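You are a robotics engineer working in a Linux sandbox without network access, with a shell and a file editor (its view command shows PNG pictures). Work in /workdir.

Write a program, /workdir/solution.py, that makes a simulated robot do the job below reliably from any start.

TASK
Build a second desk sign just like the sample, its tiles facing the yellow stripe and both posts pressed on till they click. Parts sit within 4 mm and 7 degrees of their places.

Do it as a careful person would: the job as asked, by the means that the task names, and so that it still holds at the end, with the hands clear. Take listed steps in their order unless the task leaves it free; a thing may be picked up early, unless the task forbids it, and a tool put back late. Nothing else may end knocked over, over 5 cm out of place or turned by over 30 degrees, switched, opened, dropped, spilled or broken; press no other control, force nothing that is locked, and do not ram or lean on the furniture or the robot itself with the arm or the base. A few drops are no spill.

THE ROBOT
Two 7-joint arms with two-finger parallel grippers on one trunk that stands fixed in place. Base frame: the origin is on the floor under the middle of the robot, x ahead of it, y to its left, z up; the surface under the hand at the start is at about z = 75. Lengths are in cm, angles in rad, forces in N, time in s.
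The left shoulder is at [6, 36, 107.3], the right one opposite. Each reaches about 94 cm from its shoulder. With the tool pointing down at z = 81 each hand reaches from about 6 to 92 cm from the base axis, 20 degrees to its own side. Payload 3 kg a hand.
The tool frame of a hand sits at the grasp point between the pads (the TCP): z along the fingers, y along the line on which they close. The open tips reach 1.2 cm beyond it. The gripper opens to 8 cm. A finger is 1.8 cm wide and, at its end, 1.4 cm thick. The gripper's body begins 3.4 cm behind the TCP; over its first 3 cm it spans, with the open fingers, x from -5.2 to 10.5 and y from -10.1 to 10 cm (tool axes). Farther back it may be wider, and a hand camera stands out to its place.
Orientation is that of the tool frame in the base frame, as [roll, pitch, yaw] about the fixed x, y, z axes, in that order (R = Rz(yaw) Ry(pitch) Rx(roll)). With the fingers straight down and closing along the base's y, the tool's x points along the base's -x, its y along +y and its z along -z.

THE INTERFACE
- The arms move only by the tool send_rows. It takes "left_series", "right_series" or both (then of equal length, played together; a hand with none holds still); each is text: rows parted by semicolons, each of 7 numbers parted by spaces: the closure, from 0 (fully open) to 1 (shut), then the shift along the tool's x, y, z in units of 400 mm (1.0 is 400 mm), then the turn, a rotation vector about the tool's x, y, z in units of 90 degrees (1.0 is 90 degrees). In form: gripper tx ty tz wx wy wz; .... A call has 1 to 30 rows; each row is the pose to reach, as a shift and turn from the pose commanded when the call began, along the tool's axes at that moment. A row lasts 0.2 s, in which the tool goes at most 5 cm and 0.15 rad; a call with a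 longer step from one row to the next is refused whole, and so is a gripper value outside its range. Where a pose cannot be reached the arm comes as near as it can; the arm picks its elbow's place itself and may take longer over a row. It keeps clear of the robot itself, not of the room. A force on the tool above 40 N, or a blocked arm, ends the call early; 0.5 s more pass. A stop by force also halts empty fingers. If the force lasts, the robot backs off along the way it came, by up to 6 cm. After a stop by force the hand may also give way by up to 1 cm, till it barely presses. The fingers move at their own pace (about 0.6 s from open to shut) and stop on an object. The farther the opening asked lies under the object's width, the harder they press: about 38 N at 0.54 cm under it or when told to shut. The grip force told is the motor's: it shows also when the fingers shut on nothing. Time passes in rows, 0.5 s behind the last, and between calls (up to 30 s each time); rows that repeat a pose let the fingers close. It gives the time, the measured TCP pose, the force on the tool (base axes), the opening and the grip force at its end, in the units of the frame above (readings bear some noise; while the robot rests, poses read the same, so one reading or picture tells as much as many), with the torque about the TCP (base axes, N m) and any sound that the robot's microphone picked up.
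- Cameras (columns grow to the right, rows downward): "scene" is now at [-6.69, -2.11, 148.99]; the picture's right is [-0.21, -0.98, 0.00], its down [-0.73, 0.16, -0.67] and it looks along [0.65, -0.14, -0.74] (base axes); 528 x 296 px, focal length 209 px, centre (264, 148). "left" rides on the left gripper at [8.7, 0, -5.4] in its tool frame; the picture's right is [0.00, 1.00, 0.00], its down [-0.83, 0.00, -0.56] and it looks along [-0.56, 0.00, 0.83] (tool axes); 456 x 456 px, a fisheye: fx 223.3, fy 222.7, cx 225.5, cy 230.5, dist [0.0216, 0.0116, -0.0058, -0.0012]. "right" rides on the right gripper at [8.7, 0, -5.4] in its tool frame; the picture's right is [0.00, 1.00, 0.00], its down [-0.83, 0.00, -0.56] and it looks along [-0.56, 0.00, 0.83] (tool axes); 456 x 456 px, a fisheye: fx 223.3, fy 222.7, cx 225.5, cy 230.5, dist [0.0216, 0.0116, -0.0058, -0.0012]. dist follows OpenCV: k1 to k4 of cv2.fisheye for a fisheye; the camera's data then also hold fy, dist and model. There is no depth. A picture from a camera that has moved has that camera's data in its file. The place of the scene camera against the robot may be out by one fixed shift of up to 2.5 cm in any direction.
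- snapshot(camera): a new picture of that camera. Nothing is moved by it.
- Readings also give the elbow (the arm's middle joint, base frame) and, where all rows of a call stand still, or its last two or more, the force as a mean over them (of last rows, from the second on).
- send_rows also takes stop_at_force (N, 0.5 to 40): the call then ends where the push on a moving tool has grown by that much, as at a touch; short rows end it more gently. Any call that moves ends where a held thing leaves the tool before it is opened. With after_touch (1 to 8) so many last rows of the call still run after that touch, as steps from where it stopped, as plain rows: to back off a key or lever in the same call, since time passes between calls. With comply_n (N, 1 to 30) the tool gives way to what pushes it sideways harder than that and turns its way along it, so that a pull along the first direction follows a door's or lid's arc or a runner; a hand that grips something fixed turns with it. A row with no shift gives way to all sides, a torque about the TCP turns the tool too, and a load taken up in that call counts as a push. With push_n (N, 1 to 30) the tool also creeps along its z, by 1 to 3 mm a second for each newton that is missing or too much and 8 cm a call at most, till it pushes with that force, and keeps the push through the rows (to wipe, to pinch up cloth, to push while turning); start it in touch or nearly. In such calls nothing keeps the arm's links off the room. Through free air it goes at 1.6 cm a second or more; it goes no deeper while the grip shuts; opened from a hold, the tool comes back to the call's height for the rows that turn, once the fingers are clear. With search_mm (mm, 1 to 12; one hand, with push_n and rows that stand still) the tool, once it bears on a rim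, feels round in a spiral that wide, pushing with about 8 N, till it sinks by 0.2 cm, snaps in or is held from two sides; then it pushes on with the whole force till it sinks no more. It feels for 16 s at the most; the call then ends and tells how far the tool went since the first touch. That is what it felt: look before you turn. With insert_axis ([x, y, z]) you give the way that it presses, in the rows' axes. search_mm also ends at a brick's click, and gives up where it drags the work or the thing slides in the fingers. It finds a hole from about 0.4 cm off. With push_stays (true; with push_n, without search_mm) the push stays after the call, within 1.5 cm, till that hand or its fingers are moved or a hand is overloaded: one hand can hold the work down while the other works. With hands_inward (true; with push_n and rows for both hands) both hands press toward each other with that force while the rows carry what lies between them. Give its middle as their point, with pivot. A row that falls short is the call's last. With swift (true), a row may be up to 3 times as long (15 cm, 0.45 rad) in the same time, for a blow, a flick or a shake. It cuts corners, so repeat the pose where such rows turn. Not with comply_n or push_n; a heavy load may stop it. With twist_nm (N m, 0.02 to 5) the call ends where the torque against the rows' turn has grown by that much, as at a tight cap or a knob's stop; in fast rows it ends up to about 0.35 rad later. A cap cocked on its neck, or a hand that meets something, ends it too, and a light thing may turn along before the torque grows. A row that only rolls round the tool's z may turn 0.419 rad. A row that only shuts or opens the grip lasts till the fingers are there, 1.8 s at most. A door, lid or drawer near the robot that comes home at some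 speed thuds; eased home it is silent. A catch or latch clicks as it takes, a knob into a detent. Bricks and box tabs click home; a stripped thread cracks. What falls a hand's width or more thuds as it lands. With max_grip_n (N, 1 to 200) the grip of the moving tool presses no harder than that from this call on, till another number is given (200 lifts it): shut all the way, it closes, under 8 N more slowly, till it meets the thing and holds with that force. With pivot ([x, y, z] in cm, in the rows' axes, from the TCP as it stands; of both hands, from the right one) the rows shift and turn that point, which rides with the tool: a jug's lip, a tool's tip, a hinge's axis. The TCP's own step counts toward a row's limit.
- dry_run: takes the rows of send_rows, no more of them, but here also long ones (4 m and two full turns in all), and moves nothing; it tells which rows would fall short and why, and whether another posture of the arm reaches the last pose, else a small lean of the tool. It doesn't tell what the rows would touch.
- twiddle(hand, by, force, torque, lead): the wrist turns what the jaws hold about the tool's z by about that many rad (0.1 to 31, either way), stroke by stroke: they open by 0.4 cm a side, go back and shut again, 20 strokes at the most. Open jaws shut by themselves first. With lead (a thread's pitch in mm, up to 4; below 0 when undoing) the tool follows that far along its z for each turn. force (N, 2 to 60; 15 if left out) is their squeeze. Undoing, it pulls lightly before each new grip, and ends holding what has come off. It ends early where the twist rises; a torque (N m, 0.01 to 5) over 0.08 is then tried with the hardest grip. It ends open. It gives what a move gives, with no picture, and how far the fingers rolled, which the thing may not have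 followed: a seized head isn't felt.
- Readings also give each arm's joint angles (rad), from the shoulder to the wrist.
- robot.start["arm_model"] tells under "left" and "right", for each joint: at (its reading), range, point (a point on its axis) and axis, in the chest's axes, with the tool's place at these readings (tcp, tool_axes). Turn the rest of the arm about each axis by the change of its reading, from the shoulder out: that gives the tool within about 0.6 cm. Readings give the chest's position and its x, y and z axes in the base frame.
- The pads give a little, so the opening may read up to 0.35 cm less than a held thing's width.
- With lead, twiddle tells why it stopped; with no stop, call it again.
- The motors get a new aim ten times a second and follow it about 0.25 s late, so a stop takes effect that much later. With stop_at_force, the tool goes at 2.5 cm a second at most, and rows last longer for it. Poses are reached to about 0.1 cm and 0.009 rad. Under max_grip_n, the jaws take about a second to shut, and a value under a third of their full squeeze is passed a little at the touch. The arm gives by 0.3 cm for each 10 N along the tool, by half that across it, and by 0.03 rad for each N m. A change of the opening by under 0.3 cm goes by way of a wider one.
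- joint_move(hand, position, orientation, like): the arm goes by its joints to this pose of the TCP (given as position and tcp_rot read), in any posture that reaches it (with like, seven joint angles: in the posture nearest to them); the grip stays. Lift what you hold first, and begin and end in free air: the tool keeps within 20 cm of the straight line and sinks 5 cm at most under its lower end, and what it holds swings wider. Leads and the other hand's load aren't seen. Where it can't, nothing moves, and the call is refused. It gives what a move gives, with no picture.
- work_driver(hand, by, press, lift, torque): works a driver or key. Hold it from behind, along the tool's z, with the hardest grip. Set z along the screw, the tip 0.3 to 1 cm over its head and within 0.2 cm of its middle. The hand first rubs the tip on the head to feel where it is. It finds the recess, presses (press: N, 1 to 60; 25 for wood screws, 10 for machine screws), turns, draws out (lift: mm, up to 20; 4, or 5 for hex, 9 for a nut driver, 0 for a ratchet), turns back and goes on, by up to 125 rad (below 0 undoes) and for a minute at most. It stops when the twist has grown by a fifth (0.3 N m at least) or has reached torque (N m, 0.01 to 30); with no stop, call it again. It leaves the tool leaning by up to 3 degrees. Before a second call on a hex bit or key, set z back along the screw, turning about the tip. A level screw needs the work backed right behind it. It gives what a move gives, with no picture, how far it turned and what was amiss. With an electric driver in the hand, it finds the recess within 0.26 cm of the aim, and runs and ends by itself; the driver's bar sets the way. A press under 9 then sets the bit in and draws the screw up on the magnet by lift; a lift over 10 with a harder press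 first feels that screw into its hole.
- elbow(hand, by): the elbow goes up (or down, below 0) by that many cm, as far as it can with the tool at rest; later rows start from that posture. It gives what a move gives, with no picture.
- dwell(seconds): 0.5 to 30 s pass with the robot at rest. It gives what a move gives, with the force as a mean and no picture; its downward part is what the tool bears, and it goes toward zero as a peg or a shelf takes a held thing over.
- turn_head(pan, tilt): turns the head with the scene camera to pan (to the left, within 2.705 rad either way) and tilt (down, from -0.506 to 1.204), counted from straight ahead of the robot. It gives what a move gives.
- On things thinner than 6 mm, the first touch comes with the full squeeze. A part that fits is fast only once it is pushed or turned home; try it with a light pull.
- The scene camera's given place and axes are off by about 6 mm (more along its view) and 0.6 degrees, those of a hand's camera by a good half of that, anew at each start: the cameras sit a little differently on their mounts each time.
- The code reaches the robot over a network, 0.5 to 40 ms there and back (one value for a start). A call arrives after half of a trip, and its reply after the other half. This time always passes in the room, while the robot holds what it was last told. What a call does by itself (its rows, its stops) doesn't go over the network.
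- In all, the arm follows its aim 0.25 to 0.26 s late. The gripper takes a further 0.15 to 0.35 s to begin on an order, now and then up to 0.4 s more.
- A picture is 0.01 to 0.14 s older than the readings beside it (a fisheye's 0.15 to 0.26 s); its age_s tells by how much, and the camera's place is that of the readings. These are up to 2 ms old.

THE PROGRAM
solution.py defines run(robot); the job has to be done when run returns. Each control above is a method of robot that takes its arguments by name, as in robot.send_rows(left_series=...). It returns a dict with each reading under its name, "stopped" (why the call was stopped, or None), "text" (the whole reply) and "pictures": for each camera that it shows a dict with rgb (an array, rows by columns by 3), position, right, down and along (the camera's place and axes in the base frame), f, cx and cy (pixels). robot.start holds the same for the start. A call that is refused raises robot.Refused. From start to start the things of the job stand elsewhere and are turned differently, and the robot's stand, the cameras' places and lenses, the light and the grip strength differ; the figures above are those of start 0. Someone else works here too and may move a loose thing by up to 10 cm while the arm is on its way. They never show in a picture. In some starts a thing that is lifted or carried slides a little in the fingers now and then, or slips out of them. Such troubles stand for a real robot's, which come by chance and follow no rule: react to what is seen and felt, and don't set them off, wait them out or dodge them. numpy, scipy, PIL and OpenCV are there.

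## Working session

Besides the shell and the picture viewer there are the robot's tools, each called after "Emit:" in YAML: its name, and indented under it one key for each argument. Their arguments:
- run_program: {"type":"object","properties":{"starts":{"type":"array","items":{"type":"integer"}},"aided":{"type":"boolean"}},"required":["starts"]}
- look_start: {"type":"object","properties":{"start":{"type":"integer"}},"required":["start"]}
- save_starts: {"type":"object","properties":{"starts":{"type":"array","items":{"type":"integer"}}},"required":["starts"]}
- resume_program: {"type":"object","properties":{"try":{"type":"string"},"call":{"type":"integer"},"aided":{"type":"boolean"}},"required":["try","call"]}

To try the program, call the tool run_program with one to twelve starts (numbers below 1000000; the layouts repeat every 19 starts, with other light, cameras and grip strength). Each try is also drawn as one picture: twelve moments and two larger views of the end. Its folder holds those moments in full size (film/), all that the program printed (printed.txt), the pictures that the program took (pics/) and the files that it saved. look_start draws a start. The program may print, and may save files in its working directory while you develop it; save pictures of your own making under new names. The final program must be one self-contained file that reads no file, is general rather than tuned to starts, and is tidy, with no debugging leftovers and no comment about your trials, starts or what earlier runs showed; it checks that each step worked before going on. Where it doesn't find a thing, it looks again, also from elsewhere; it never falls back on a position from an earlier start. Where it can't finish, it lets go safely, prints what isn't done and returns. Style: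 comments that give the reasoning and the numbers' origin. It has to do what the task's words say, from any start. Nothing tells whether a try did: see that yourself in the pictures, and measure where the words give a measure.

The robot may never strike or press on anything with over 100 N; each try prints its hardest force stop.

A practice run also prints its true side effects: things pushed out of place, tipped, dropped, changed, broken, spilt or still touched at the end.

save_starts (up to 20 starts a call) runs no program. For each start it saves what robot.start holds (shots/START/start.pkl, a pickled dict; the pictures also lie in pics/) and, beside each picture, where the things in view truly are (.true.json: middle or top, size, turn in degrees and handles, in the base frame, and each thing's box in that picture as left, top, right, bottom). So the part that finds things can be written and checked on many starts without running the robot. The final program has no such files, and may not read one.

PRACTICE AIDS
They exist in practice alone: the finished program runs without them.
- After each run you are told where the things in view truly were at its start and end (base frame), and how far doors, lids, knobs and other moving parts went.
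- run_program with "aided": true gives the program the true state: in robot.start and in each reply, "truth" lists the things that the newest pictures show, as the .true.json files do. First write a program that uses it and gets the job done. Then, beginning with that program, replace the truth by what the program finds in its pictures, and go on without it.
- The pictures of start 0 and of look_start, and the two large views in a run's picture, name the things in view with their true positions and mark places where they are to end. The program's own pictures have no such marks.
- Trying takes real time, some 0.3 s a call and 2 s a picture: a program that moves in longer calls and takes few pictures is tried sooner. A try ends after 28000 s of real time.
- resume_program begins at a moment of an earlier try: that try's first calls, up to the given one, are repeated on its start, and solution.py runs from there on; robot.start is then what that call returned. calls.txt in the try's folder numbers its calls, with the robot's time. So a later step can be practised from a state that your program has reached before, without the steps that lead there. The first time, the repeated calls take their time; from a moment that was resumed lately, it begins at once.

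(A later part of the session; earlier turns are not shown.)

```bash
cd /workdir/dev; cat m5_room.py m6_work.py
```

```text
# --------------------------------------------------------------------------
# Keeping clear of things
# --------------------------------------------------------------------------

# Each thing as boxes in its own frame. The sample bears a card, up to 10.4 cm.
FLANGE = ((-11.2, -3.2, 0), (11.2, 3.2, 1))
BOXES = {"post": [((-0.7, -0.7, -1.8), (0.7, 0.7, 1.8)), ((-0.35, -0.35, 1.8), (0.35, 0.35, 3.7))],
         "tile": [(-HALF["tile"], HALF["tile"])],
         "rail": [(-HALF["rail"], HALF["rail"])],
         "foot": [FLANGE, ((-11.2, -1.2, 0), (11.2, 1.2, 2)),
                  *[((x - 0.35, -0.35, 0), (x + 0.35, 0.35, 3)) for x in (-STUD_X, STUD_X)]],
         "bump": [((-0.9, -0.7, -1), (0.9, 0.7, 0))],
         "sample": [FLANGE, ((-11.2, -1.2, 0), (11.2, 1.2, 7.5)), ((-7, -0.6, 0), (7, 0.6, 10.4))]}


def lattice(low, high, spacing=1.3):
    """Points that fill a box."""
    axes = [np.linspace(a, b, int(np.ceil((b - a) / spacing)) + 1) for a, b in zip(low, high)]
    return np.stack(np.meshgrid(*axes), -1).reshape(-1, 3)


BULK = {kind: np.concatenate([lattice(*box) for box in boxes]) for kind, boxes in BOXES.items()}

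# The hand behind its fingers, in the tool frame, measured in pictures of it and grown by 2 mm:
# the body, a box on one side, the camera and its bracket on the other, and the wrist.
HAND = np.concatenate([lattice((-2.4, -10.1, -3.3), (2.4, 10.1, -3.3)), lattice((-2.4, -10.1, -11), (2.4, 10.1, -7), 4),
                       lattice((-5.3, -1.8, -8.3), (-2.9, 1.8, -4.5), 1.9), lattice((2.4, -2, -6.2), (11.1, 2, -6.2)),
                       lattice((7.3, -2, -5.1), (9.7, 2, -5.1)), lattice((11.1, -2, -8.6), (11.1, 2, -7.4)),
                       lattice((-4.5, -4.5, -14), (4.5, 4.5, -11), 3), lattice((-6.5, -6.5, -32), (6.5, 6.5, -18), 4.5)])


def hand_points(opening):
    """The hand with its fingers, which spread toward their roots."""
    finger = np.array([[x, opening / 2 + y, z] for x in (-0.9, 0, 0.9)
                       for y, z in ((0, 1.2), (0.7, 1.2), (1.4, 1.2), (1.6, -0.8), (2.4, -2), (3.3, -3.3))])
    return np.concatenate([HAND, finger, finger * [1, -1, 1]])


def filled(mask):
    """A mask's convex hull."""
    return cv2.fillConvexPoly(np.zeros(mask.shape, np.uint8), cv2.convexHull(cv2.findNonZero(mask.astype(np.uint8))), 1) > 0


class Room:
    """How high things stand on the desk. The job's parts are drawn in from their shapes; all
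    else is what the pictures show that is not plain desk."""

    def __init__(self, views, sample, parts):
        self.plan = plan = Plan(WORK_LOW, WORK_HIGH, 0.25)

        def agreed(image_of, z):
            images = {view: image_of(view).astype(np.float32) for view in views}
            return np.nan_to_num(mean_over(views, images.get, plan.at(DESK + z), 2)) > 0.7

        # Wood (the board, the holder) and patterned things (a tape roll, cables) are low.
        striped = self.draw(np.zeros(plan.shape), [part for part in parts if part.kind in ("foot", "sample")]) > 0
        wood = agreed(lambda view: view.rgb[..., 0] > 1.4 * view.rgb[..., 2], BOARD) & ~striped
        labels, count = ndimage.label(ndimage.binary_closing(wood, iterations=8))
        for i in range(count):
            wood |= filled(labels == i + 1)
        rough = agreed(lambda view: cv2.morphologyEx(view.shades["metal"], cv2.MORPH_GRADIENT, np.ones((5, 5))) > 0.15, 0.6)
        # Dark or blue things are as high as they look so from all sides, counted from the desk up.
        height, standing = BOARD * (wood | ndimage.binary_opening(rough, iterations=2)), True
        for z in np.arange(1.0, 10):
            standing &= agreed(lambda view: (view.black > 0) | (view.rgb[..., 2] > 1.5 * view.rgb[..., 0]), z)
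            height[standing] = z + 1
        drawn = ndimage.maximum_filter(self.draw(np.zeros(plan.shape), parts), 17) > 0
        x, y = plan.xy[..., 0], plan.xy[..., 1]
        # The big black router, far to the sample's left, has aerials too thin to show here. They
        # are 14 cm high and lean out by up to 5 cm.
        router = agreed(lambda view: view.black, 3) & (height > 2) & ~drawn & (y > sample.p[1] + 50)
        router = ndimage.binary_opening(router, iterations=8)
        height[ndimage.distance_transform_edt(~router) * plan.cell < 6 * router.any()] = 15
        # Between the things that lie on the desk there is desk, and so there is next to them
        # as far as it is as light as the desk. In front of them, dark is the floor or the robot.
        span = filled(drawn | wood & (y > sample.p[1]))
        light = agreed(lambda view: np.abs(view.shades["metal"] - 1.05) < 0.2, 0)
        self.desk = ndimage.binary_erosion(span | light & ndimage.binary_dilation(span, iterations=32), iterations=8)
        self.inland = ndimage.distance_transform_edt(self.desk) * plan.cell
        self.fixed = DESK + np.where(drawn | (x < x[span].min() + 3), BOARD * wood, height)
        # A grey screen, 20 cm high, parts this desk from the next; it shows too little to be
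        # measured, so the corner to the right of the sample is left alone altogether.
        self.fixed[(x > sample.p[0] - 22) & (y < sample.p[1] - 14.5)] = DESK + 20

    def draw(self, heights, parts, margin=0.0):
        for part in parts:
            for box in BOXES[part.kind]:
                points = part.pose.out(corners(*box))
                shadow = np.zeros(heights.shape, np.uint8)
                cv2.fillConvexPoly(shadow, cv2.convexHull(np.c_[self.plan.cells(points)[::-1]].astype(np.int32)), 1)
                heights[shadow > 0] = np.maximum(heights[shadow > 0], points[:, 2].max() + margin)
        return heights

    def relief(self, parts):
        return Relief(self, self.draw(self.fixed.copy(), parts, 0.1))


class Relief:
    """The room's heights with a given set of parts in it, widened by three safety margins."""

    MARGINS = (1.5, 0.5, 0.0)

    def __init__(self, room, heights):
        self.room, self.plan = room, room.plan
        discs = [cv2.getStructuringElement(cv2.MORPH_ELLIPSE, (2 * round(m / room.plan.cell) + 1,) * 2) for m in self.MARGINS]
        self.widened = [cv2.dilate(heights, disc) for disc in discs]

    def lift(self, points, margin=0):
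        """How far the points would have to rise to be above everything."""
        return (self.widened[margin][self.plan.cells(points)] - points[:, 2]).max()

    def tightness(self, points):
        """0 where the points are clear by the widest margin, and so on; 3 where they aren't."""
        return next((i for i in range(3) if self.lift(points, i) <= 0.01), 3)

    def bare(self, kind, pose):
        """Whether a part would stand on nothing but desk, with room around it."""
        points = pose.out(BULK[kind]) * FLAT + DESK * EZ
        return self.lift(points) <= 0 and self.room.desk[self.plan.cells(points)].all()


# --------------------------------------------------------------------------
# Ways to take hold of a part
# --------------------------------------------------------------------------

class Grip:
    """A stance at a part, the part's width between the pads there, and a cost for whatever
    makes it less sure than a plain grip from above. With no width, shut fingers just touch it."""

    def __init__(self, part, stance, width, cost=0.0, spare=1.8):
        self.stance, self.width, self.cost = stance, width, cost + 3 * abs(stance.pitch) + (spare < 1.5)
        self.part, self.origin, self.opening = part, part.pose, min(8.0, width + spare)
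        self.held = squared(part.kind, stance.inverse() * part.pose) if width else stance.inverse() * part.pose

    def stance_for(self, pose):
        return Stance.of(pose * self.held.inverse())


def squared(kind, held):
    """A part's pose in the tool frame once the pads have centred it and lie flat on it."""
    across = held.R[:, np.abs(held.R[1]).argmax()]
    if kind == "post" and abs(held.R[1, 2]) < 0.7:
        across = unit(EY - held.R[1, 2] * held.R[:, 2])
    return Pose(held.p * [1, 0, 1], turn(np.cross(across * np.sign(across[1]), EY)) @ held.R)


# Fingertips reach 1.2 cm beyond the TCP and are 1.8 cm wide.
def tip_depth(pitch):
    return 1.2 * np.cos(pitch) + 0.9 * abs(np.sin(pitch))


LEANS = (0.0, -0.17, 0.17, -0.33, 0.33)  # leaning gains reach, or room for the hand's body


def grips_on_ridge(foot, places, leans):
    return [Grip(foot, Stance(foot.pose.out([x, 0, 1.15 + tip_depth(lean)]), foot.pose.yaw + flip, lean), 2.4, abs(x) ** 0.5)
            for x in places for flip in (0, np.pi) for lean in leans]


def grips_from_above(part):
    p, R, grips = part.pose.p, part.pose.R, []
    if part.kind == "post" and part.upright:
        # Pads on the upper half of the body; higher still, the hand clears the tiles.
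        return [Grip(part, Stance(p + up * EZ, yaw, lean), 1.6, cost) for up, cost in ((1.0, 0), (1.6, 1.5))
                for yaw in np.radians(np.arange(0, 360, 15)) for lean in LEANS + (-0.6,)]
    if part.kind == "tile" and part.upright:
        # The top 2.6 cm, so that the hand passes over the posts and the other tiles.
        return [Grip(part, Stance(p + 1.4 * EZ, part.pose.yaw + flip, lean), 0.8)
                for flip in (0, np.pi) for lean in LEANS]
    if part.kind == "foot":
        # Near its middle, for the foot weighs 11 N.
        return grips_on_ridge(part, (0, -1, 1), LEANS)
    half = HALF[part.kind]
    if part.kind == "post":
        # Lying: across the body, or from the bottom to the pin's end.
        way = unit(R[:, 2] * FLAT)
        across = np.cross(EZ, way)
        holds = [(p + x * way, across, 1.6, abs(x)) for x in (0, -0.9, 0.9)]
        holds += [(p + 0.95 * way + y * across, way, 5.5, 2 + abs(y)) for y in (0, -0.5, 0.5)]
    elif part.kind == "tile":
        a, b = np.argsort(np.abs(R[2]))[:2]
        holds = [(p + x * R[:, j], R[:, i], 2 * half[i], abs(x)) for i, j in ((a, b), (b, a))
                 for x in np.array([0, -0.6, 0.6]) * half[j]]
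    else:
        i = 1 + np.abs(R[2, 1:]).argmin()
        # The farther out it is held, the more the rail's weight tries to turn it in the pads.
        holds = [(p + x * R[:, 0], R[:, i], 2 * half[i], x * x / 5) for x in np.arange(-7, 7.1)]
    thick = 0.8 if part.kind == "post" else half[np.abs(R[2]).argmax()]
    for at, across, width, cost in holds:
        # The tips go 1.3 cm down the part's sides, or to 1.5 mm above what it lies on.
        for depth, extra in ((min(1.3, 2 * thick - 0.15), 0), (min(0.8, thick + 0.1), 2.5))[:1 + (part.kind == "rail")]:
            for flip in (-np.pi / 2, np.pi / 2):
                # A steep lean takes the hand's body past the end of a tall neighbour.
                for lean in LEANS + (0.6, 0.85):
                    stance = Stance(at + (thick - depth + tip_depth(lean)) * EZ, bearing(across) + flip, lean)
                    grips += [Grip(part, stance, width, cost + extra, spare) for spare in (1.8, 0.9)]
    return grips


def grips_to_raise(part, rise):
    """Grips for standing a part up, so that its level axis `rise` points up. The hand leans
    over that end by 50 degrees, which just keeps it off the desk, and ends leaning by 40 the
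    other way, which just keeps the camera off it."""
    p, way = part.pose.p, unit(rise * FLAT)
    half = np.abs(part.pose.R.T @ np.c_[rise, np.cross(EZ, way), EZ]).argmax(0)
    length, width, thick = (1.8, 0.8, 0.8) if part.kind == "post" else HALF["tile"][half]
    end = p + (1.5 if part.kind == "post" else length - 1.1) * rise
    tips = max(0.12 - thick, thick - 2.4)
    return [Grip(part, Stance(end + (tips + tip_depth(lean)) * EZ, bearing(way), lean), 2 * width, -2.6, spare)
            for lean in (0.87,) for spare in (1.8, 1.0)]


class Move:
    """A plan: this hand takes this grip and brings the part to the target, in the way `how`."""

    def __init__(self, hand, grip, target, cost, how):
        self.hand, self.grip, self.target, self.cost, self.how = hand, grip, target, cost, how


def cheapest(moves):
    return min(filter(None, moves), key=lambda move: move.cost, default=None)


def best_move(hands, relief, grips, targets, how="put", worst=2):
    """The cheapest way for one of the hands to take a part with one of the grips and put it at
    one of the targets (pairs of cost and pose), clear of everything and within reach."""
    def strain(stance, opening):
        tight = relief.tightness(stance.out(hand_points(opening)))
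        return (0, 1.5, 5, np.inf)[tight] if tight <= worst else np.inf

    def effort(hand, stance):
        # A middling wrist and a bent elbow leave room for looking and for corrections.
        # Where the arm has once run into something, it had better come another way.
        slack = hand.slack(stance)
        knocks = sum(gap(stance.p, other.p) < 4 and np.linalg.norm(turn_of(stance.R.T @ other.R)) < 0.5 for other in hand.knocks)
        return 4 * max(0, 0.7 - slack) + 2 * max(0, 0.35 - slack) ** 0.5 + 8 * knocks if slack > 0.12 else np.inf

    best = Move(None, None, None, np.inf, how)
    for cost, grip in sorted(((grip.cost + strain(grip.stance, grip.opening), grip) for grip in grips), key=first):
        for hand in hands:
            taking = cost + 0.8 * hand.parked + effort(hand, grip.stance) if cost < best.cost - 0.2 else np.inf
            for extra, target in targets:
                if not taking + extra < best.cost - 0.2:
                    continue
                stance = grip.stance_for(target)
                total = taking + extra + strain(stance, grip.width + 1.0)
                total += 0.3 * abs(hand.near_yaw(stance.p, stance.facing) - hand.near_yaw(grip.stance.p, grip.stance.facing))
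                total += effort(hand, stance) if total < best.cost else 0
                if total < best.cost:
                    best = Move(hand, grip, target, total, how)
    return best if best.hand else None


# --------------------------------------------------------------------------
# Looking at parts and handling them
# --------------------------------------------------------------------------

SURE = {"post": 0.5, "tile": 0.4, "rail": 0.5}  # the least score of a part that is really there
MIDDLE = (60, 3)                                # where both hands work with ease


class Bench:
    """The two hands and what is known about the things on the desk."""

    def __init__(self, robot):
        self.robot = robot
        self.hands = [Hand(robot, "left"), Hand(robot, "right")]
        self.room = self.foot = self.sample = None
        self.loose = []    # posts, tiles and the rail, as long as they lie about
        self.mounted = {}  # seat name: the part there, with its pose in the foot's frame
        self.bumps = []    # places where a fingertip met something that the pictures didn't tell

    def parts(self):
        return [self.sample, self.foot, *self.bumps, *[part for part in self.loose if part.score],
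                *[Part(part.kind, self.foot.pose * part.pose) for part in self.mounted.values()]]

    def relief(self, without=None):
        held = [hand.load.part for hand in self.hands if hand.load]
        return self.room.relief([part for part in self.parts() if part is not without and part not in held])

    def rise_needed(self, hand, relief, stance):
        """How far a stance must be raised for the hand and its load to pass freely. An empty
        hand stays above any loose part, wherever someone may have put it. A load goes low, so
        that a fall does little harm, but with room to slide by 2 cm."""
        if hand.load is None:
            points = stance.out(hand_points(8 * (1 - hand.closure)))
            return max(relief.lift(points) + 1.2, DESK + 8 - points[:, 2].min())
        return max(relief.lift(stance.out(hand_points(hand.load.width))) + 1.5,
                   relief.lift((stance * hand.load.held).out(BULK[hand.load.part.kind])) + 2.6)

    def travel(self, hand, goal):
        """Go up as far as the way requires and across, to the stance or as near above it as is
        free. The other hand makes room first."""
        for other in self.hands:
            if other is not hand:
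                self.park(other)
        self.cross(hand, goal)

    def cross(self, hand, goal):
        start, relief = hand.stance, self.relief()
        goal = Stance(goal.p, hand.near_yaw(goal.p, goal.facing), goal.pitch)
        inward, routes = unit((hand.shoulder - (start.p + goal.p) / 2) * FLAT), []
        # A leaning hand that turns takes the wrist round a wide arc; near full stretch it draws in for that.
        for bend in (0, 4, 8, 14):
            stops = [start, start.moved(bend * inward), goal.moved(bend * inward), goal]
            way = [a.toward(b, t) for a, b in zip(stops, stops[1:])
                   for t in np.linspace(0, 1, 2 + int(gap(a.p, b.p) / 2 + 8 * abs(b.facing - a.facing)))]
            needs = [s.p[2] + self.rise_needed(hand, relief, s) for s in way]
            stops = [s.at_height(max(*needs, s.p[2])) for s in stops] + [goal.at_height(max(needs[-1], goal.p[2]))]
            routes.append((sum(not hand.reaches(s.at_height(max(*needs, s.p[2])), 0.05) for s in way), stops))
            if routes[-1][0] == 0:
                break
        for stance in min(routes, key=first)[1]:
            step = hand.stance.inverse() * stance
            if np.linalg.norm(step.p) + 30 * np.linalg.norm(turn_of(step.R)) > 0.3 or hand.closure != hand.ordered:
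                hand.move(stance if hand.reaches(stance, 0) else hand.within_reach(stance) or stance)

    def park(self, hand):
        rest = Stance(REST * [1, hand.side, 1], 0)
        if not hand.parked:
            self.cross(hand, rest) if self.room else hand.move(rest)
            if hand.twisted:
                hand.untwist()
        hand.parked = True

    def look_from(self, hand, stances):
        views = []
        for stance in filter(None, map(hand.within_reach, stances)):
            self.travel(hand, stance)
            views.append(hand.look())
        return views

    def nearest_hand(self, point):
        return min(self.hands, key=lambda hand: gap(hand.shoulder, point))

    def look_around(self, hand, point):
        """Four views of a point on the desk from all sides, in the order of the wrist's turn."""
        azimuth, stances = bearing(point - hand.shoulder), []
        for yaw, pitch, ahead in ((1.3, 0, 3), (0, -0.35, -3), (-1.3, 0, 3), (-2.7, 0.2, 4)):
            yaw = azimuth + yaw * hand.side
            stances.append(Stance(point * FLAT + (DESK + 14) * EZ + ahead * heading(yaw), yaw, pitch))
        hand.closure = 0.0
        return self.look_from(hand, stances)

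    def look_both_ways(self, hand, point, line):
        return self.look_from(hand, [aimed_at(point, bearing(way), 17, 0.8) for way in (line, -line)])

    def look_at_sign(self, sign, facing, again):
        """Two views that look in under a sign's rail, as close as the arm gets; each time from
        somewhat different places."""
        hand, stances = self.nearest_hand(sign.p), []
        for x, off in zip((-3, 2), np.random.default_rng(again).uniform(-1, 1, (2, 2)) * (again > 0)):
            aims = [aimed_at(sign.out([x + 2 * off[0], 0, SEATED]), facing + 0.3 * off[1], distance, dip)
                    for distance, dip in ((21, 0.62), (24, 0.55), (27, 0.5), (31, 0.45))]
            stances.append(next(filter(hand.reaches, aims), aims[0]))
        hand.closure = 0.0
        return self.look_from(hand, stances)

    def search(self, views, kind, around, radius, without=None):
        """Parts of a kind that aren't known yet (or are `without`), within a radius of a point."""
        known = [part for part in self.parts() if part.kind in RESTS and part is not without]

        def allowed(xy):
            points = np.dstack([xy, np.zeros(xy.shape[:2])])
            x, y, _ = np.moveaxis(self.sample.pose.into(points), -1, 0)
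            # Behind the sample and the screen, what they hide looks like them from all sides.
            past = self.sample.pose.p[:2] - xy
            free = ((np.abs(x) > 14) | (y < -3.2)) & ((past[..., 1] < 16) | (past[..., 0] > 18) & (kind == "rail" or bool(without)))
            taken = [part.pose.out(x * EX * (part.kind == "tile")) for part in known for x in (-1.3, 0, 1.3)]
            if kind == "rail":
                free &= (np.abs(self.foot.pose.into(points)[..., :2]) > [11, 3.3]).any(-1) | (radius < 20)
            return np.all([free, np.linalg.norm(xy - around[:2], axis=-1) < radius]
                          + [np.linalg.norm(xy - p[:2], axis=-1) > 1.2 for p in taken if kind != "rail"], axis=0)

        margin = radius + (12 if kind == "rail" else 4)
        low = np.maximum(around[:2] - margin, WORK_LOW)
        high = np.maximum(np.minimum(around[:2] + margin, (self.sample.pose.p[0] + 8, WORK_HIGH[1])), low + 5)
        if kind == "rail":
            return find_rails(views, low, high, allowed)
        # At first the tiles stand in the holder, and nothing leans.
        rests = RESTS[kind] + LEANING[kind] if without else RESTS[kind] if kind == "post" else IN_HOLDER
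        return [part for part in find_dark_parts(views, kind, rests, low, high, allowed)
                if not any(part.overlaps(other) for other in known)]

    def inspect(self, hand, part, stance):
        """Measure a part from both sides and from above, just before it is taken."""
        if hand.twisted:
            self.park(hand)
        hand.closure = 0.3
        across, p = stance.R[:, 1], part.pose.p
        over = Stance(p + 7.5 * EZ, stance.facing, min(stance.pitch, 0))
        views = self.look_from(hand, [over.moved(d * across) for d in (-7, 7, 0)])
        if part.kind == "post" and not part.upright:
            # Its two ends are told apart by their faces.
            views += self.look_both_ways(hand, p, part.pose.R[:, 2])
        part.refine(views)
        if part.score < (0.85 if part.kind in RESTS else 0.6):
            # The way in which it rests may have been mistaken from afar, or a roll may have failed.
            for other in self.search(views, part.kind, p, 2.5 if part.kind in RESTS else 14, part):
                if other.score > part.score + 0.1 + 0.1 * part.upright and gap(other.pose.p, p) < 3:
                    part.pose, part.score = other.pose, other.score
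        # Next to other dark things little of its outline shows; less will do if it hasn't moved.
        if part.score < SURE[part.kind] * (0.7 if gap(part.pose.p, p) < 0.5 else 1):
            part.score = 0.0
            raise Trouble(f"a {part.kind} is not where it was seen")
        return views

    def locate_foot(self, views):
        """Fit the foot anew; where it has been moved, find it again. Returns whether that worked."""
        def confirmed(guess):
            pose = fit(views, guess, stripe_outlines, LEVEL_FREEDOM)
            # The long edges alone would pass a foot that was moved along itself.
            long_edges, ends = (support(views, pose, lambda eye: stripe_outlines(eye)[i:i + 1]) for i in (0, 1))
            if long_edges > 0.5 and ends > 0.35:
                self.foot.pose = pose
                return True

        before = self.foot.pose
        self.foot.score = float(confirmed(before) or any(confirmed(turned_like(pose, before)) for pose in find_stripes(views)
                                                         if gap(pose.p, before.p) < min(14, 2 * gap(pose.p, self.sample.pose.p))))
        return self.foot.score

    def look_at_foot(self, hand, stance):
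        """Two views from the stripe's side, which between them show both of its ends, with the hand
        turned as in a stance. A small load stays close to the foot, where there is sure to be desk
        under it; the rail would hide the stripe from there."""
        load = hand.load
        aside, high = (7.5, 12) if not load else (10, 10.5) if load.part.kind == "rail" else (4.5, 12)
        for y in (-aside, -aside - 4):
            places = sorted((self.foot.pose.out([x, y, high]) for x in (-4, 4)), key=lambda p: gap(p, hand.stance.p))
            views = self.look_from(hand, [Stance(p, stance.facing, min(0, stance.pitch)) for p in places])
            if self.locate_foot([view.without(view.tool.out(load.held.out(BULK[load.part.kind]))) if load else view for view in views]):
                return views
        raise Trouble("the foot is not where it was seen")

    def take_hold(self, move):
        """Lower the open fingers around a part, feeling their way past its top, and shut them."""
        hand, grip = move.hand, move.grip
        part, stance = grip.part, grip.stance
        hand.closure = 1 - grip.opening / 8
        self.travel(hand, stance)
        hand.settle(stance.at_height(part.pose.out(BULK[part.kind])[:, 2].max() + 0.5 + tip_depth(stance.pitch)))
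        if not hand.move(stance, pace=0.3, guard=4):
            hand.settle(stance)
        elif hand.stance.p[2] < stance.p[2] + 0.4:
            hand.shift(0.1 * EZ)
        else:
            # There is a peg or a ledge under one of the fingers; the next grip keeps off both places.
            tips = hand.stance.out([[0, side * (grip.opening / 2 + 0.7), 0] for side in (-1, 1)])
            self.bumps += [Part("bump", Pose.level(tip - tip_depth(stance.pitch) * EZ, stance.facing)) for tip in tips]
            raise Trouble("the fingers met something on their way down")
        grip.held = squared(part.kind, hand.measured().inverse() * part.pose)
        # The pads give, so the opening reads up to 3.5 mm under the part's width.
        if not -0.4 < hand.set_opening(0) - grip.width < 0.25:
            hand.set_opening(grip.opening)
            raise Trouble(f"the fingers did not close on the {part.kind} as they should")
        hand.load, self.bumps = grip, []

    def pick(self, move):
        self.take_hold(move)
        move.hand.shift(1.5 * EZ, pace=0.6)

    def let_go(self, hand):
        if hand.load:
            width, hand.load = hand.load.width, None
            hand.set_opening(width + 1.0)
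        hand.shift(3 * EZ, pace=1.0)

    def put_down(self, hand, target):
        """Set the load on the desk. It may have slid either way, so it goes down by touch."""
        part, stance = hand.load.part, hand.load.stance_for(target)
        self.travel(hand, stance)
        if not hand.move(stance.at_height(DESK), pace=0.25, guard=3):
            raise Trouble(f"the {part.kind} met no desk to rest on")
        part.pose = target
        self.let_go(hand)

    def spots(self, part, R, relief):
        """Bare places where a part may rest with the axes R, turned any way about the vertical.
        The best lie near it, within easy reach of both hands, apart from tall things, and so far
        from the desk's edge that nothing bounces off."""
        rest = Part(part.kind, Pose(0 * EZ, R)).resting()
        apart = ndimage.distance_transform_edt(relief.widened[2] < DESK + 2.5) * relief.plan.cell
        spots = []
        for yaw in np.radians(np.arange(0, 360, 30)):
            free = []
            for x, y in np.mgrid[40:83:2.5, -35:36:2.5].reshape(2, -1).T:
                pose = Pose.level([x, y, 0], yaw) * rest
                if relief.bare(part.kind, pose):
                    cells = relief.plan.cells(pose.out(BULK[part.kind]))
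                    crowded, exposed = max(0, 11 - apart[cells].min()), max(0, 12 - self.room.inland[cells].min())
                    free.append((gap(pose.p, MIDDLE) / 12 + gap(pose.p, part.pose.p) / 20 + crowded / 2 + exposed / 2, pose))
            # Neighbours are much alike, so of the best ones those are kept that lie apart.
            kept = []
            for cost, pose in sorted(free, key=first):
                if len(kept) < 20 and all(gap(pose.p, other.p) > 3 for _, other in kept):
                    kept.append((cost, pose))
            spots += kept
        spots.sort(key=first)
        return [(cost - spots[0][0], pose) for cost, pose in spots]
```

```bash
cd /workdir/dev; sed -n 1,300p m7_job.py
```

```text
# --------------------------------------------------------------------------
# The job
# --------------------------------------------------------------------------

# Where the parts go in the foot's frame, measured on the sample, in the order of the work. The
# tiles stand closed up, which leaves 1.7 mm at each square end of the slot and the rail's groove.
SEATS = {"left post": [-STUD_X, 0, SEATED], "right post": [STUD_X, 0, SEATED],
         **{f"tile {i + 1}": [4.42 * (i - 1.5), 0, SEATED] for i in range(4)}, "rail": [0, 0, 6.6]}
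ALL_ROUND = 0.15 * np.array([(0, 0), (1, 0), (-1, 0), (0, 1), (0, -1), (1.5, 1.5), (-1.5, -1.5), (1.5, -1.5), (-1.5, 1.5)])
PATIENCE = 14  # setbacks in a row, with no further part mounted, till the job is given up


def end_offset(view, part):
    """How much farther down than expected the lower end of a held post or tile shows (cm)."""
    eye, half = part.pose.into(view.camera.p), HALF[part.kind]
    near = half[0] * (unit(eye * FLAT) if part.kind == "post" else np.sign(eye[0]) * EX)
    beyond = np.arange(-0.8, 3, 0.02)
    dark = view.sample(view.shades["dark"], part.pose.out(near - (half[2] + beyond)[:, None] * EZ))[0]
    ends = np.flatnonzero(dark < 0.6 * dark[:10].mean())
    return beyond[ends[0]] if len(ends) and dark[:10].mean() > 0.4 else np.inf


class Job(Bench):
    def __init__(self, robot):
        super().__init__(robot)
        self.calibrated, self.stock_taken = set(), False

    def lying_about(self, kind):
        return [part for part in self.loose if part.kind == kind]

    # ---- Finding everything ----

    def overview(self, again):
        """Four pictures from high up with each hand; from other places each time."""
        views, jitter = [], np.random.default_rng(again)
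        for hand in self.hands:
            self.park(hand)
        for hand in self.hands:
            for x, y, yaw in ((60, 28, 0), (74, 28, 0.5), (74, 6, -0.3), (56, 5, -0.9)):
                off = jitter.uniform(-1, 1, 3) * (again > 0)
                stance = hand.within_reach(Stance([x + 6 * off[0], y * hand.side + 5 * off[1], HIGH], yaw * hand.side + 0.7 * off[2], 0.25))
                if stance:
                    hand.closure = 0.0
                    hand.move(stance)
                    views.append(hand.look())
            self.park(hand)
        return views

    def find_feet(self, views):
        feet = find_stripes(views)
        if not self.stock_taken:
            # The sample is the foot with tiles in it. They look 0.45 dark or more, desk 0.1 and floor 0.3.
            dark = [tiles_stand_in(views, pose) for pose in feet]
            if len(feet) < 2 or np.ptp(dark) < 0.12:
                raise Trouble("the sample and the foot are not both in sight")
            self.sample, self.foot = Part("sample", feet[np.argmax(dark)]), Part("foot", feet[np.argmin(dark)])
        elif len(feet) == 2:
            sample, foot = sorted(feet, key=lambda pose: gap(pose.p, self.sample.pose.p))
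            if gap(sample.p, self.sample.pose.p) < 12:
                self.sample.pose = turned_like(sample, self.sample.pose)
                self.foot.pose = self.foot.pose if self.foot.score else turned_like(foot, self.foot.pose)

    def calibrate(self, hand):
        """The camera sits up to 7 mm off its nominal place. Four views of the stripe from all
        round tell by how much, as they have to agree on one place for it."""
        views = self.look_around(hand, self.foot.pose.p)
        hand.camera_fix = np.zeros(6)
        pose = fit(views, self.foot.pose, stripe_outlines, LEVEL_FREEDOM, (14, 10, 7, 5, 3, 2, 1.5), hand)
        if len(views) < 3 or min(support([view], pose, stripe_outlines) for view in views) < 0.4:
            hand.camera_fix = np.zeros(6)
            raise Trouble(f"the {hand.name} camera's views of the foot do not agree")
        self.foot.pose = max(either_side(pose), key=lambda side: ridge_evidence(views, side))
        self.calibrated.add(hand)
        return views

    def look_at_tiles(self, tiles, far_side, earlier):
        """Face the tiles in the holder, from two distances."""
        middle = np.median([tile.pose.p for tile in tiles], axis=0)
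        hand = self.nearest_hand(middle)
        facing = np.angle(np.sum([np.exp(2j * tile.pose.yaw) for tile in tiles])) / 2 + np.pi / 2
        facing += np.pi * ((heading(facing) @ (middle - hand.shoulder) < 0) != far_side)
        views = self.look_from(hand, [Stance(middle + 10 * EZ + d * heading(facing), facing) for d in (-7, 1)])
        for tile in tiles:
            tile.refine(views + earlier)
        return views

    def read_sample(self, tiles, earlier, again):
        """Learn which tile goes where by comparing their print with the sample's."""
        views = self.look_at_tiles(tiles, False, earlier)
        views += self.look_at_sign(self.sample.pose, self.sample.pose.yaw + np.pi / 2, again)
        self.sample.pose = fit(nearest(views, self.sample.pose.p, 2), self.sample.pose, stripe_outlines, LEVEL_FREEDOM)
        # Equal prints match by 0.95 or more, an 8 and a 3 by about 0.9.
        matches = match_tiles(views, self.sample.pose, tiles)
        if min(score for _, score in matches) < 0.92:
            views += self.look_at_tiles(tiles, True, earlier)
            matches = match_tiles(views, self.sample.pose, tiles)
        if min(score for _, score in matches) < 0.92 - 0.03 * again:
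            raise Trouble("not every tile of the sample has its like in the holder")
        for i, (tile, _) in enumerate(matches):
            tile.seat = f"tile {i + 1}"
        for tile in tiles:
            if tile.seat is None:
                tile.pose = max((tile.pose, tile.pose * HALF_TURNS[1]), key=lambda pose: np.std(faces(views, pose) or [0]))
            tile.print_ = faces(views, tile.pose)

    def take_stock(self, views, again):
        """Find the posts, the tiles and the rail for the first time."""
        self.loose = []
        for kind, least, most in (("post", 2, 2), ("tile", 4, None), ("rail", 1, 1)):
            found = [part for part in self.search(views, kind, self.foot.pose.p, 100) if part.score > SURE[kind]][:most]
            if kind == "tile" and found:
                # They stand together in a holder 20 cm long.
                found = [tile for tile in found if gap(tile.pose.p, np.median([t.pose.p for t in found], axis=0)) < 15]
            if len(found) < least:
                raise Trouble(f"a {kind} is not in sight")
            self.loose += found
        for post in self.lying_about("post"):
            if not post.upright:
                pin_up(views, post)
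        self.room = Room(views, self.sample.pose, self.parts())
        self.read_sample(self.lying_about("tile"), views, again)
        self.stock_taken = True

    def find_again(self, views):
        """Make sure of each loose part. One that fell or was moved is sought from close by round
        the place where it was last, and then on the whole desk."""
        unsure = [part for part in self.loose if part.score and copy.copy(part).refine(views).score < SURE[part.kind]]
        lost = [part for part in self.loose if not part.score]
        for part in unsure:
            part.score = 0.0
        for part in unsure + lost:
            last = part.pose.p
            views += self.look_around(self.nearest_hand(last), last)
            found = [copy.copy(part).refine(views)] if part in unsure or part.kind == "rail" else []
            for radius in (16, 100):
                found += self.search(views, part.kind, last, radius, part)
                best = max(found, key=lambda other: other.score - gap(other.pose.p, last) / 100, default=part)
                if best.score > SURE[part.kind] + 0.2:
                    break
            if best.score > SURE[part.kind]:
                part.pose, part.score = best.pose, best.score
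                if part.kind == "post" and not part.upright:
                    pin_up(views, part)

    def survey(self, again):
        views = self.overview(again)
        self.find_feet(views)
        if len(self.calibrated) < 2:
            self.room = Room(views, self.sample.pose, [self.sample, self.foot])
            for hand in self.hands[::-1]:
                views += self.calibrate(hand)
        else:
            views += self.review(again)
        if self.stock_taken:
            self.find_again(views)
            self.room = Room(views, self.sample.pose, self.parts())
        else:
            self.take_stock(views, again)

    # ---- Getting parts ready ----

    def examine(self, hand, part, stance):
        """Inspect a part and find out which way round it is."""
        views = self.inspect(hand, part, stance)
        if part.kind == "post" and not part.upright:
            pin_up(views, part)
        elif part.kind == "tile":
            if abs(part.pose.R[2, 1]) < 0.7 and facing_front(views, part.pose, part.print_)[0] < 0.8:
                # A finger may have hidden the print.
                views += self.look_both_ways(hand, part.pose.p, part.pose.R[:, 1])
            found = {tile: facing_front(views, part.pose, tile.print_) for tile in self.lying_about("tile")}
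            like = max(found, key=lambda tile: found[tile][0] + 0.06 * (tile is part))
            if found[like][0] > 0.6:
                part.pose = found[like][1]
            elif abs(part.pose.R[2, 1]) < 0.3:
                part.score = 0.0
                raise Trouble("what was taken for a tile bears no print")
            elif part.pose.R[2, 1] < 0:
                part.pose = part.pose * HALF_TURNS[1]
            if found[like][0] > 0.8 and like is not part:
                part.seat, part.print_, like.seat, like.print_ = like.seat, like.print_, part.seat, part.print_
                raise Trouble("two tiles have changed places")
        elif part.kind == "rail":
            # The groove is to be on the -z side; it makes bands of 0.06 or more, a plain face 0.02.
            top, bottom = (groove_evidence(views, part.pose * flip) for flip in HALF_TURNS[::3])
            if (0.035 if top is None else top) > (0.035 if bottom is None else bottom):
                part.pose = part.pose * HALF_TURNS[3]

    def plan_shift(self, part, relief, suits):
        """A move of a part, resting as it does, to another bare place that suits."""
        others = (spot for spot in self.spots(part, part.pose.R, relief)
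                  if gap(spot[1].p, part.pose.p) > 2 or np.linalg.norm(turn_of(spot[1].R.T @ part.pose.R)) > 0.2)
        targets = list(itertools.islice((spot for spot in others if suits(spot[1])), 24))
        return best_move(self.hands, relief, grips_from_above(part), targets)

    def plan_raising(self, part, relief, spots):
        """A quarter turn that brings a post's pin or a tile's top up, or nearer to up."""
        R = part.pose.R
        rises = [R[:, 2]] if abs(R[2, 2]) < 0.7 else [R[:, 0], -R[:, 0]]
        if part.kind == "tile" and R[2, 1] > 0.7:
            # Face down, nothing tells where its top is, and any edge is as good a guess.
            rises = [R[:, 2], -R[:, 2], R[:, 0], -R[:, 0]]
        return cheapest(best_move(self.hands, relief, grips_to_raise(part, rise), spots(righting(rise) @ R)) for rise in rises)

    def plan_roll(self, rail, relief):
        """Shut fingers press on the rail's leading edge and draw it over, groove first. Their
        outer side, 1.4 cm from the TCP, overlaps the top face by 5.5 mm."""
        R, moves = rail.pose.R, []
        for way in [-R[:, 2]] if abs(R[2, 2]) < 0.7 else [R[:, 1], -R[:, 1]]:
            way = unit(way * FLAT)
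            wide, high = np.abs(np.array([way, EZ]) @ R) @ HALF["rail"]
            rolled = Pose(rail.pose.p + 2 * way, R)
            if rail.bottom < DESK + 0.4 and relief.lift(rolled.out(BULK["rail"]) * FLAT + DESK * EZ, 1) <= 0:
                grips = [Grip(rail, Stance(rail.pose.out(x * EX) + (wide + 0.85) * way + (high + 1.2) * EZ, bearing(way) + flip),
                              0, abs(x) / 2, 0) for x in (0, -3, 3) for flip in (-np.pi / 2, np.pi / 2)]
                moves.append(best_move(self.hands, relief, grips, [(0, rolled)], "roll", 1))
        return cheapest(moves)

    def plan_drag(self, part, relief):
        """Where open fingers can't get round a part, shut ones press on it and draw it into the open.
        A foot whose middle is out of reach is drawn by one end, with what is mounted on it."""
        p, top, ground = part.pose.p, part.pose.out(BODY[part.kind])[:, 2].max(), relief
        if part is self.foot:
            grips = grips_on_ridge(part, (0, -4, 4, -7.5, 7.5), LEANS + (-0.6, 0.6, 0.85))
            ground = self.room.relief([self.sample, *[other for other in self.loose if other.score]])
        else:
            grips = [Grip(part, Stance(part.pose.out(x * EX), yaw, lean).at_height(top + tip_depth(lean)), 0, abs(x) / 2, 0)
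                     for x in ((0, -4, 4, -8, 8) if part.kind == "rail" else (0,))
                     for yaw in np.radians(np.arange(0, 360, 30)) for lean in (0, -0.33, 0.33, -0.6, 0.6)]
        targets = [Pose(p + d * heading(yaw), part.pose.R) for d in (3, 5, 8) for yaw in np.radians(np.arange(0, 360, 30))]
        targets = [(gap(pose.p, MIDDLE) / 2, pose) for pose in targets if ground.bare(part.kind, pose)
                   and ground.lift(Pose((p + pose.p) / 2, pose.R).out(BULK[part.kind]), 2) < 0.3]
        return best_move(self.hands, relief, grips, sorted(targets, key=first), "drag")

    def press_on(self, hand, grip):
        """Lay the shut fingers on a part with about 4 N."""
        hand.closure = 1.0
        self.travel(hand, grip.stance)
        hand.settle(grip.stance.moved(0.8 * EZ))
        free = hand.force()[2]
        if not hand.move(grip.stance.moved(-0.5 * EZ), pace=0.1, guard=2):
            raise Trouble(f"the fingers missed the {grip.part.kind}")
        for _ in range(6):
            if hand.force()[2] < free + 3.2:
                hand.shift(-0.08 * EZ)

    def drag(self, move):
        hand, part = move.hand, move.grip.part
        if move.grip.width:
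            self.take_hold(move)
        else:
            self.press_on(hand, move.grip)
        hand.shift(move.target.p - part.pose.p, pace=0.6)
        part.pose = move.target
        self.let_go(hand)

    def roll(self, move):
        hand, rail = move.hand, move.grip.part
        way = unit(move.target.p - rail.pose.p)
        self.press_on(hand, move.grip)
        # The fingers follow the edge's arc till the rail is past its tipping point.
        hand.play([hand.stance.moved(on * way - down * EZ)
                   for on, down in ((0.2, 0), (0.5, 0), (0.8, 0), (1.2, 0.12), (1.5, 0.4), (1.7, 0.6))])
        hand.shift(3 * EZ + way, pace=1.0)
        R = turn(np.pi / 2 * np.cross(EZ, way)) @ rail.pose.R
        rail.pose = Pose(rail.pose.p * FLAT + 0.9 * way + (DESK + np.abs(R[2]) @ HALF["rail"]) * EZ, R)

    def plan_mounting(self, part, name, relief, foot):
        # A post is round, and the rail fits either way.
        ways = {"post": 12, "rail": 2, "tile": 1}[part.kind]
        seats = [(0, foot * Pose.level(SEATS[name], 2 * np.pi * k / ways)) for k in range(ways)]
        # Lopsided or steep grips are good enough for moving a part, but not for fitting it.
        grips = [grip for grip in grips_from_above(part) if grip.cost < 4.5 and abs(grip.stance.pitch) < 0.4]
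        return best_move(self.hands, relief, grips, seats, "mount")

    def seat_in_reach(self, kind, name, relief, foot):
        return self.plan_mounting(Part(kind, foot * Pose(SEATS[name])), name, relief, foot) is not None

    def plan(self, part, name, later=None):
        """The next move that brings a part nearer to its seat: into it, or upright, or else to
        a place from where that can be done. `later` is the relief when it will be mounted."""
        relief = self.relief(part)

        def onward(part, spots):
            if part.upright:
                return self.plan_mounting(part, name, later or relief, self.foot.pose)
            if np.abs(part.pose.R[2]).max() > 0.97:
                return self.plan_roll(part, relief) if part.kind == "rail" else self.plan_raising(part, relief, spots)

        def suits(pose):
            move = onward(Part(part.kind, pose), lambda R: [(0, Pose(pose.p * FLAT + (DESK + 2.2) * EZ, R))])
            return move and move.cost < 6

        move = onward(part, lambda R: self.spots(part, R, relief)) or self.plan_shift(part, relief, suits)
        if move or not self.seat_in_reach(part.kind, name, later or relief, self.foot.pose):
            return move
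        move = self.plan_shift(part, relief, lambda pose: True)
        return self.plan_drag(part, relief) if move is None else None if later else move
```

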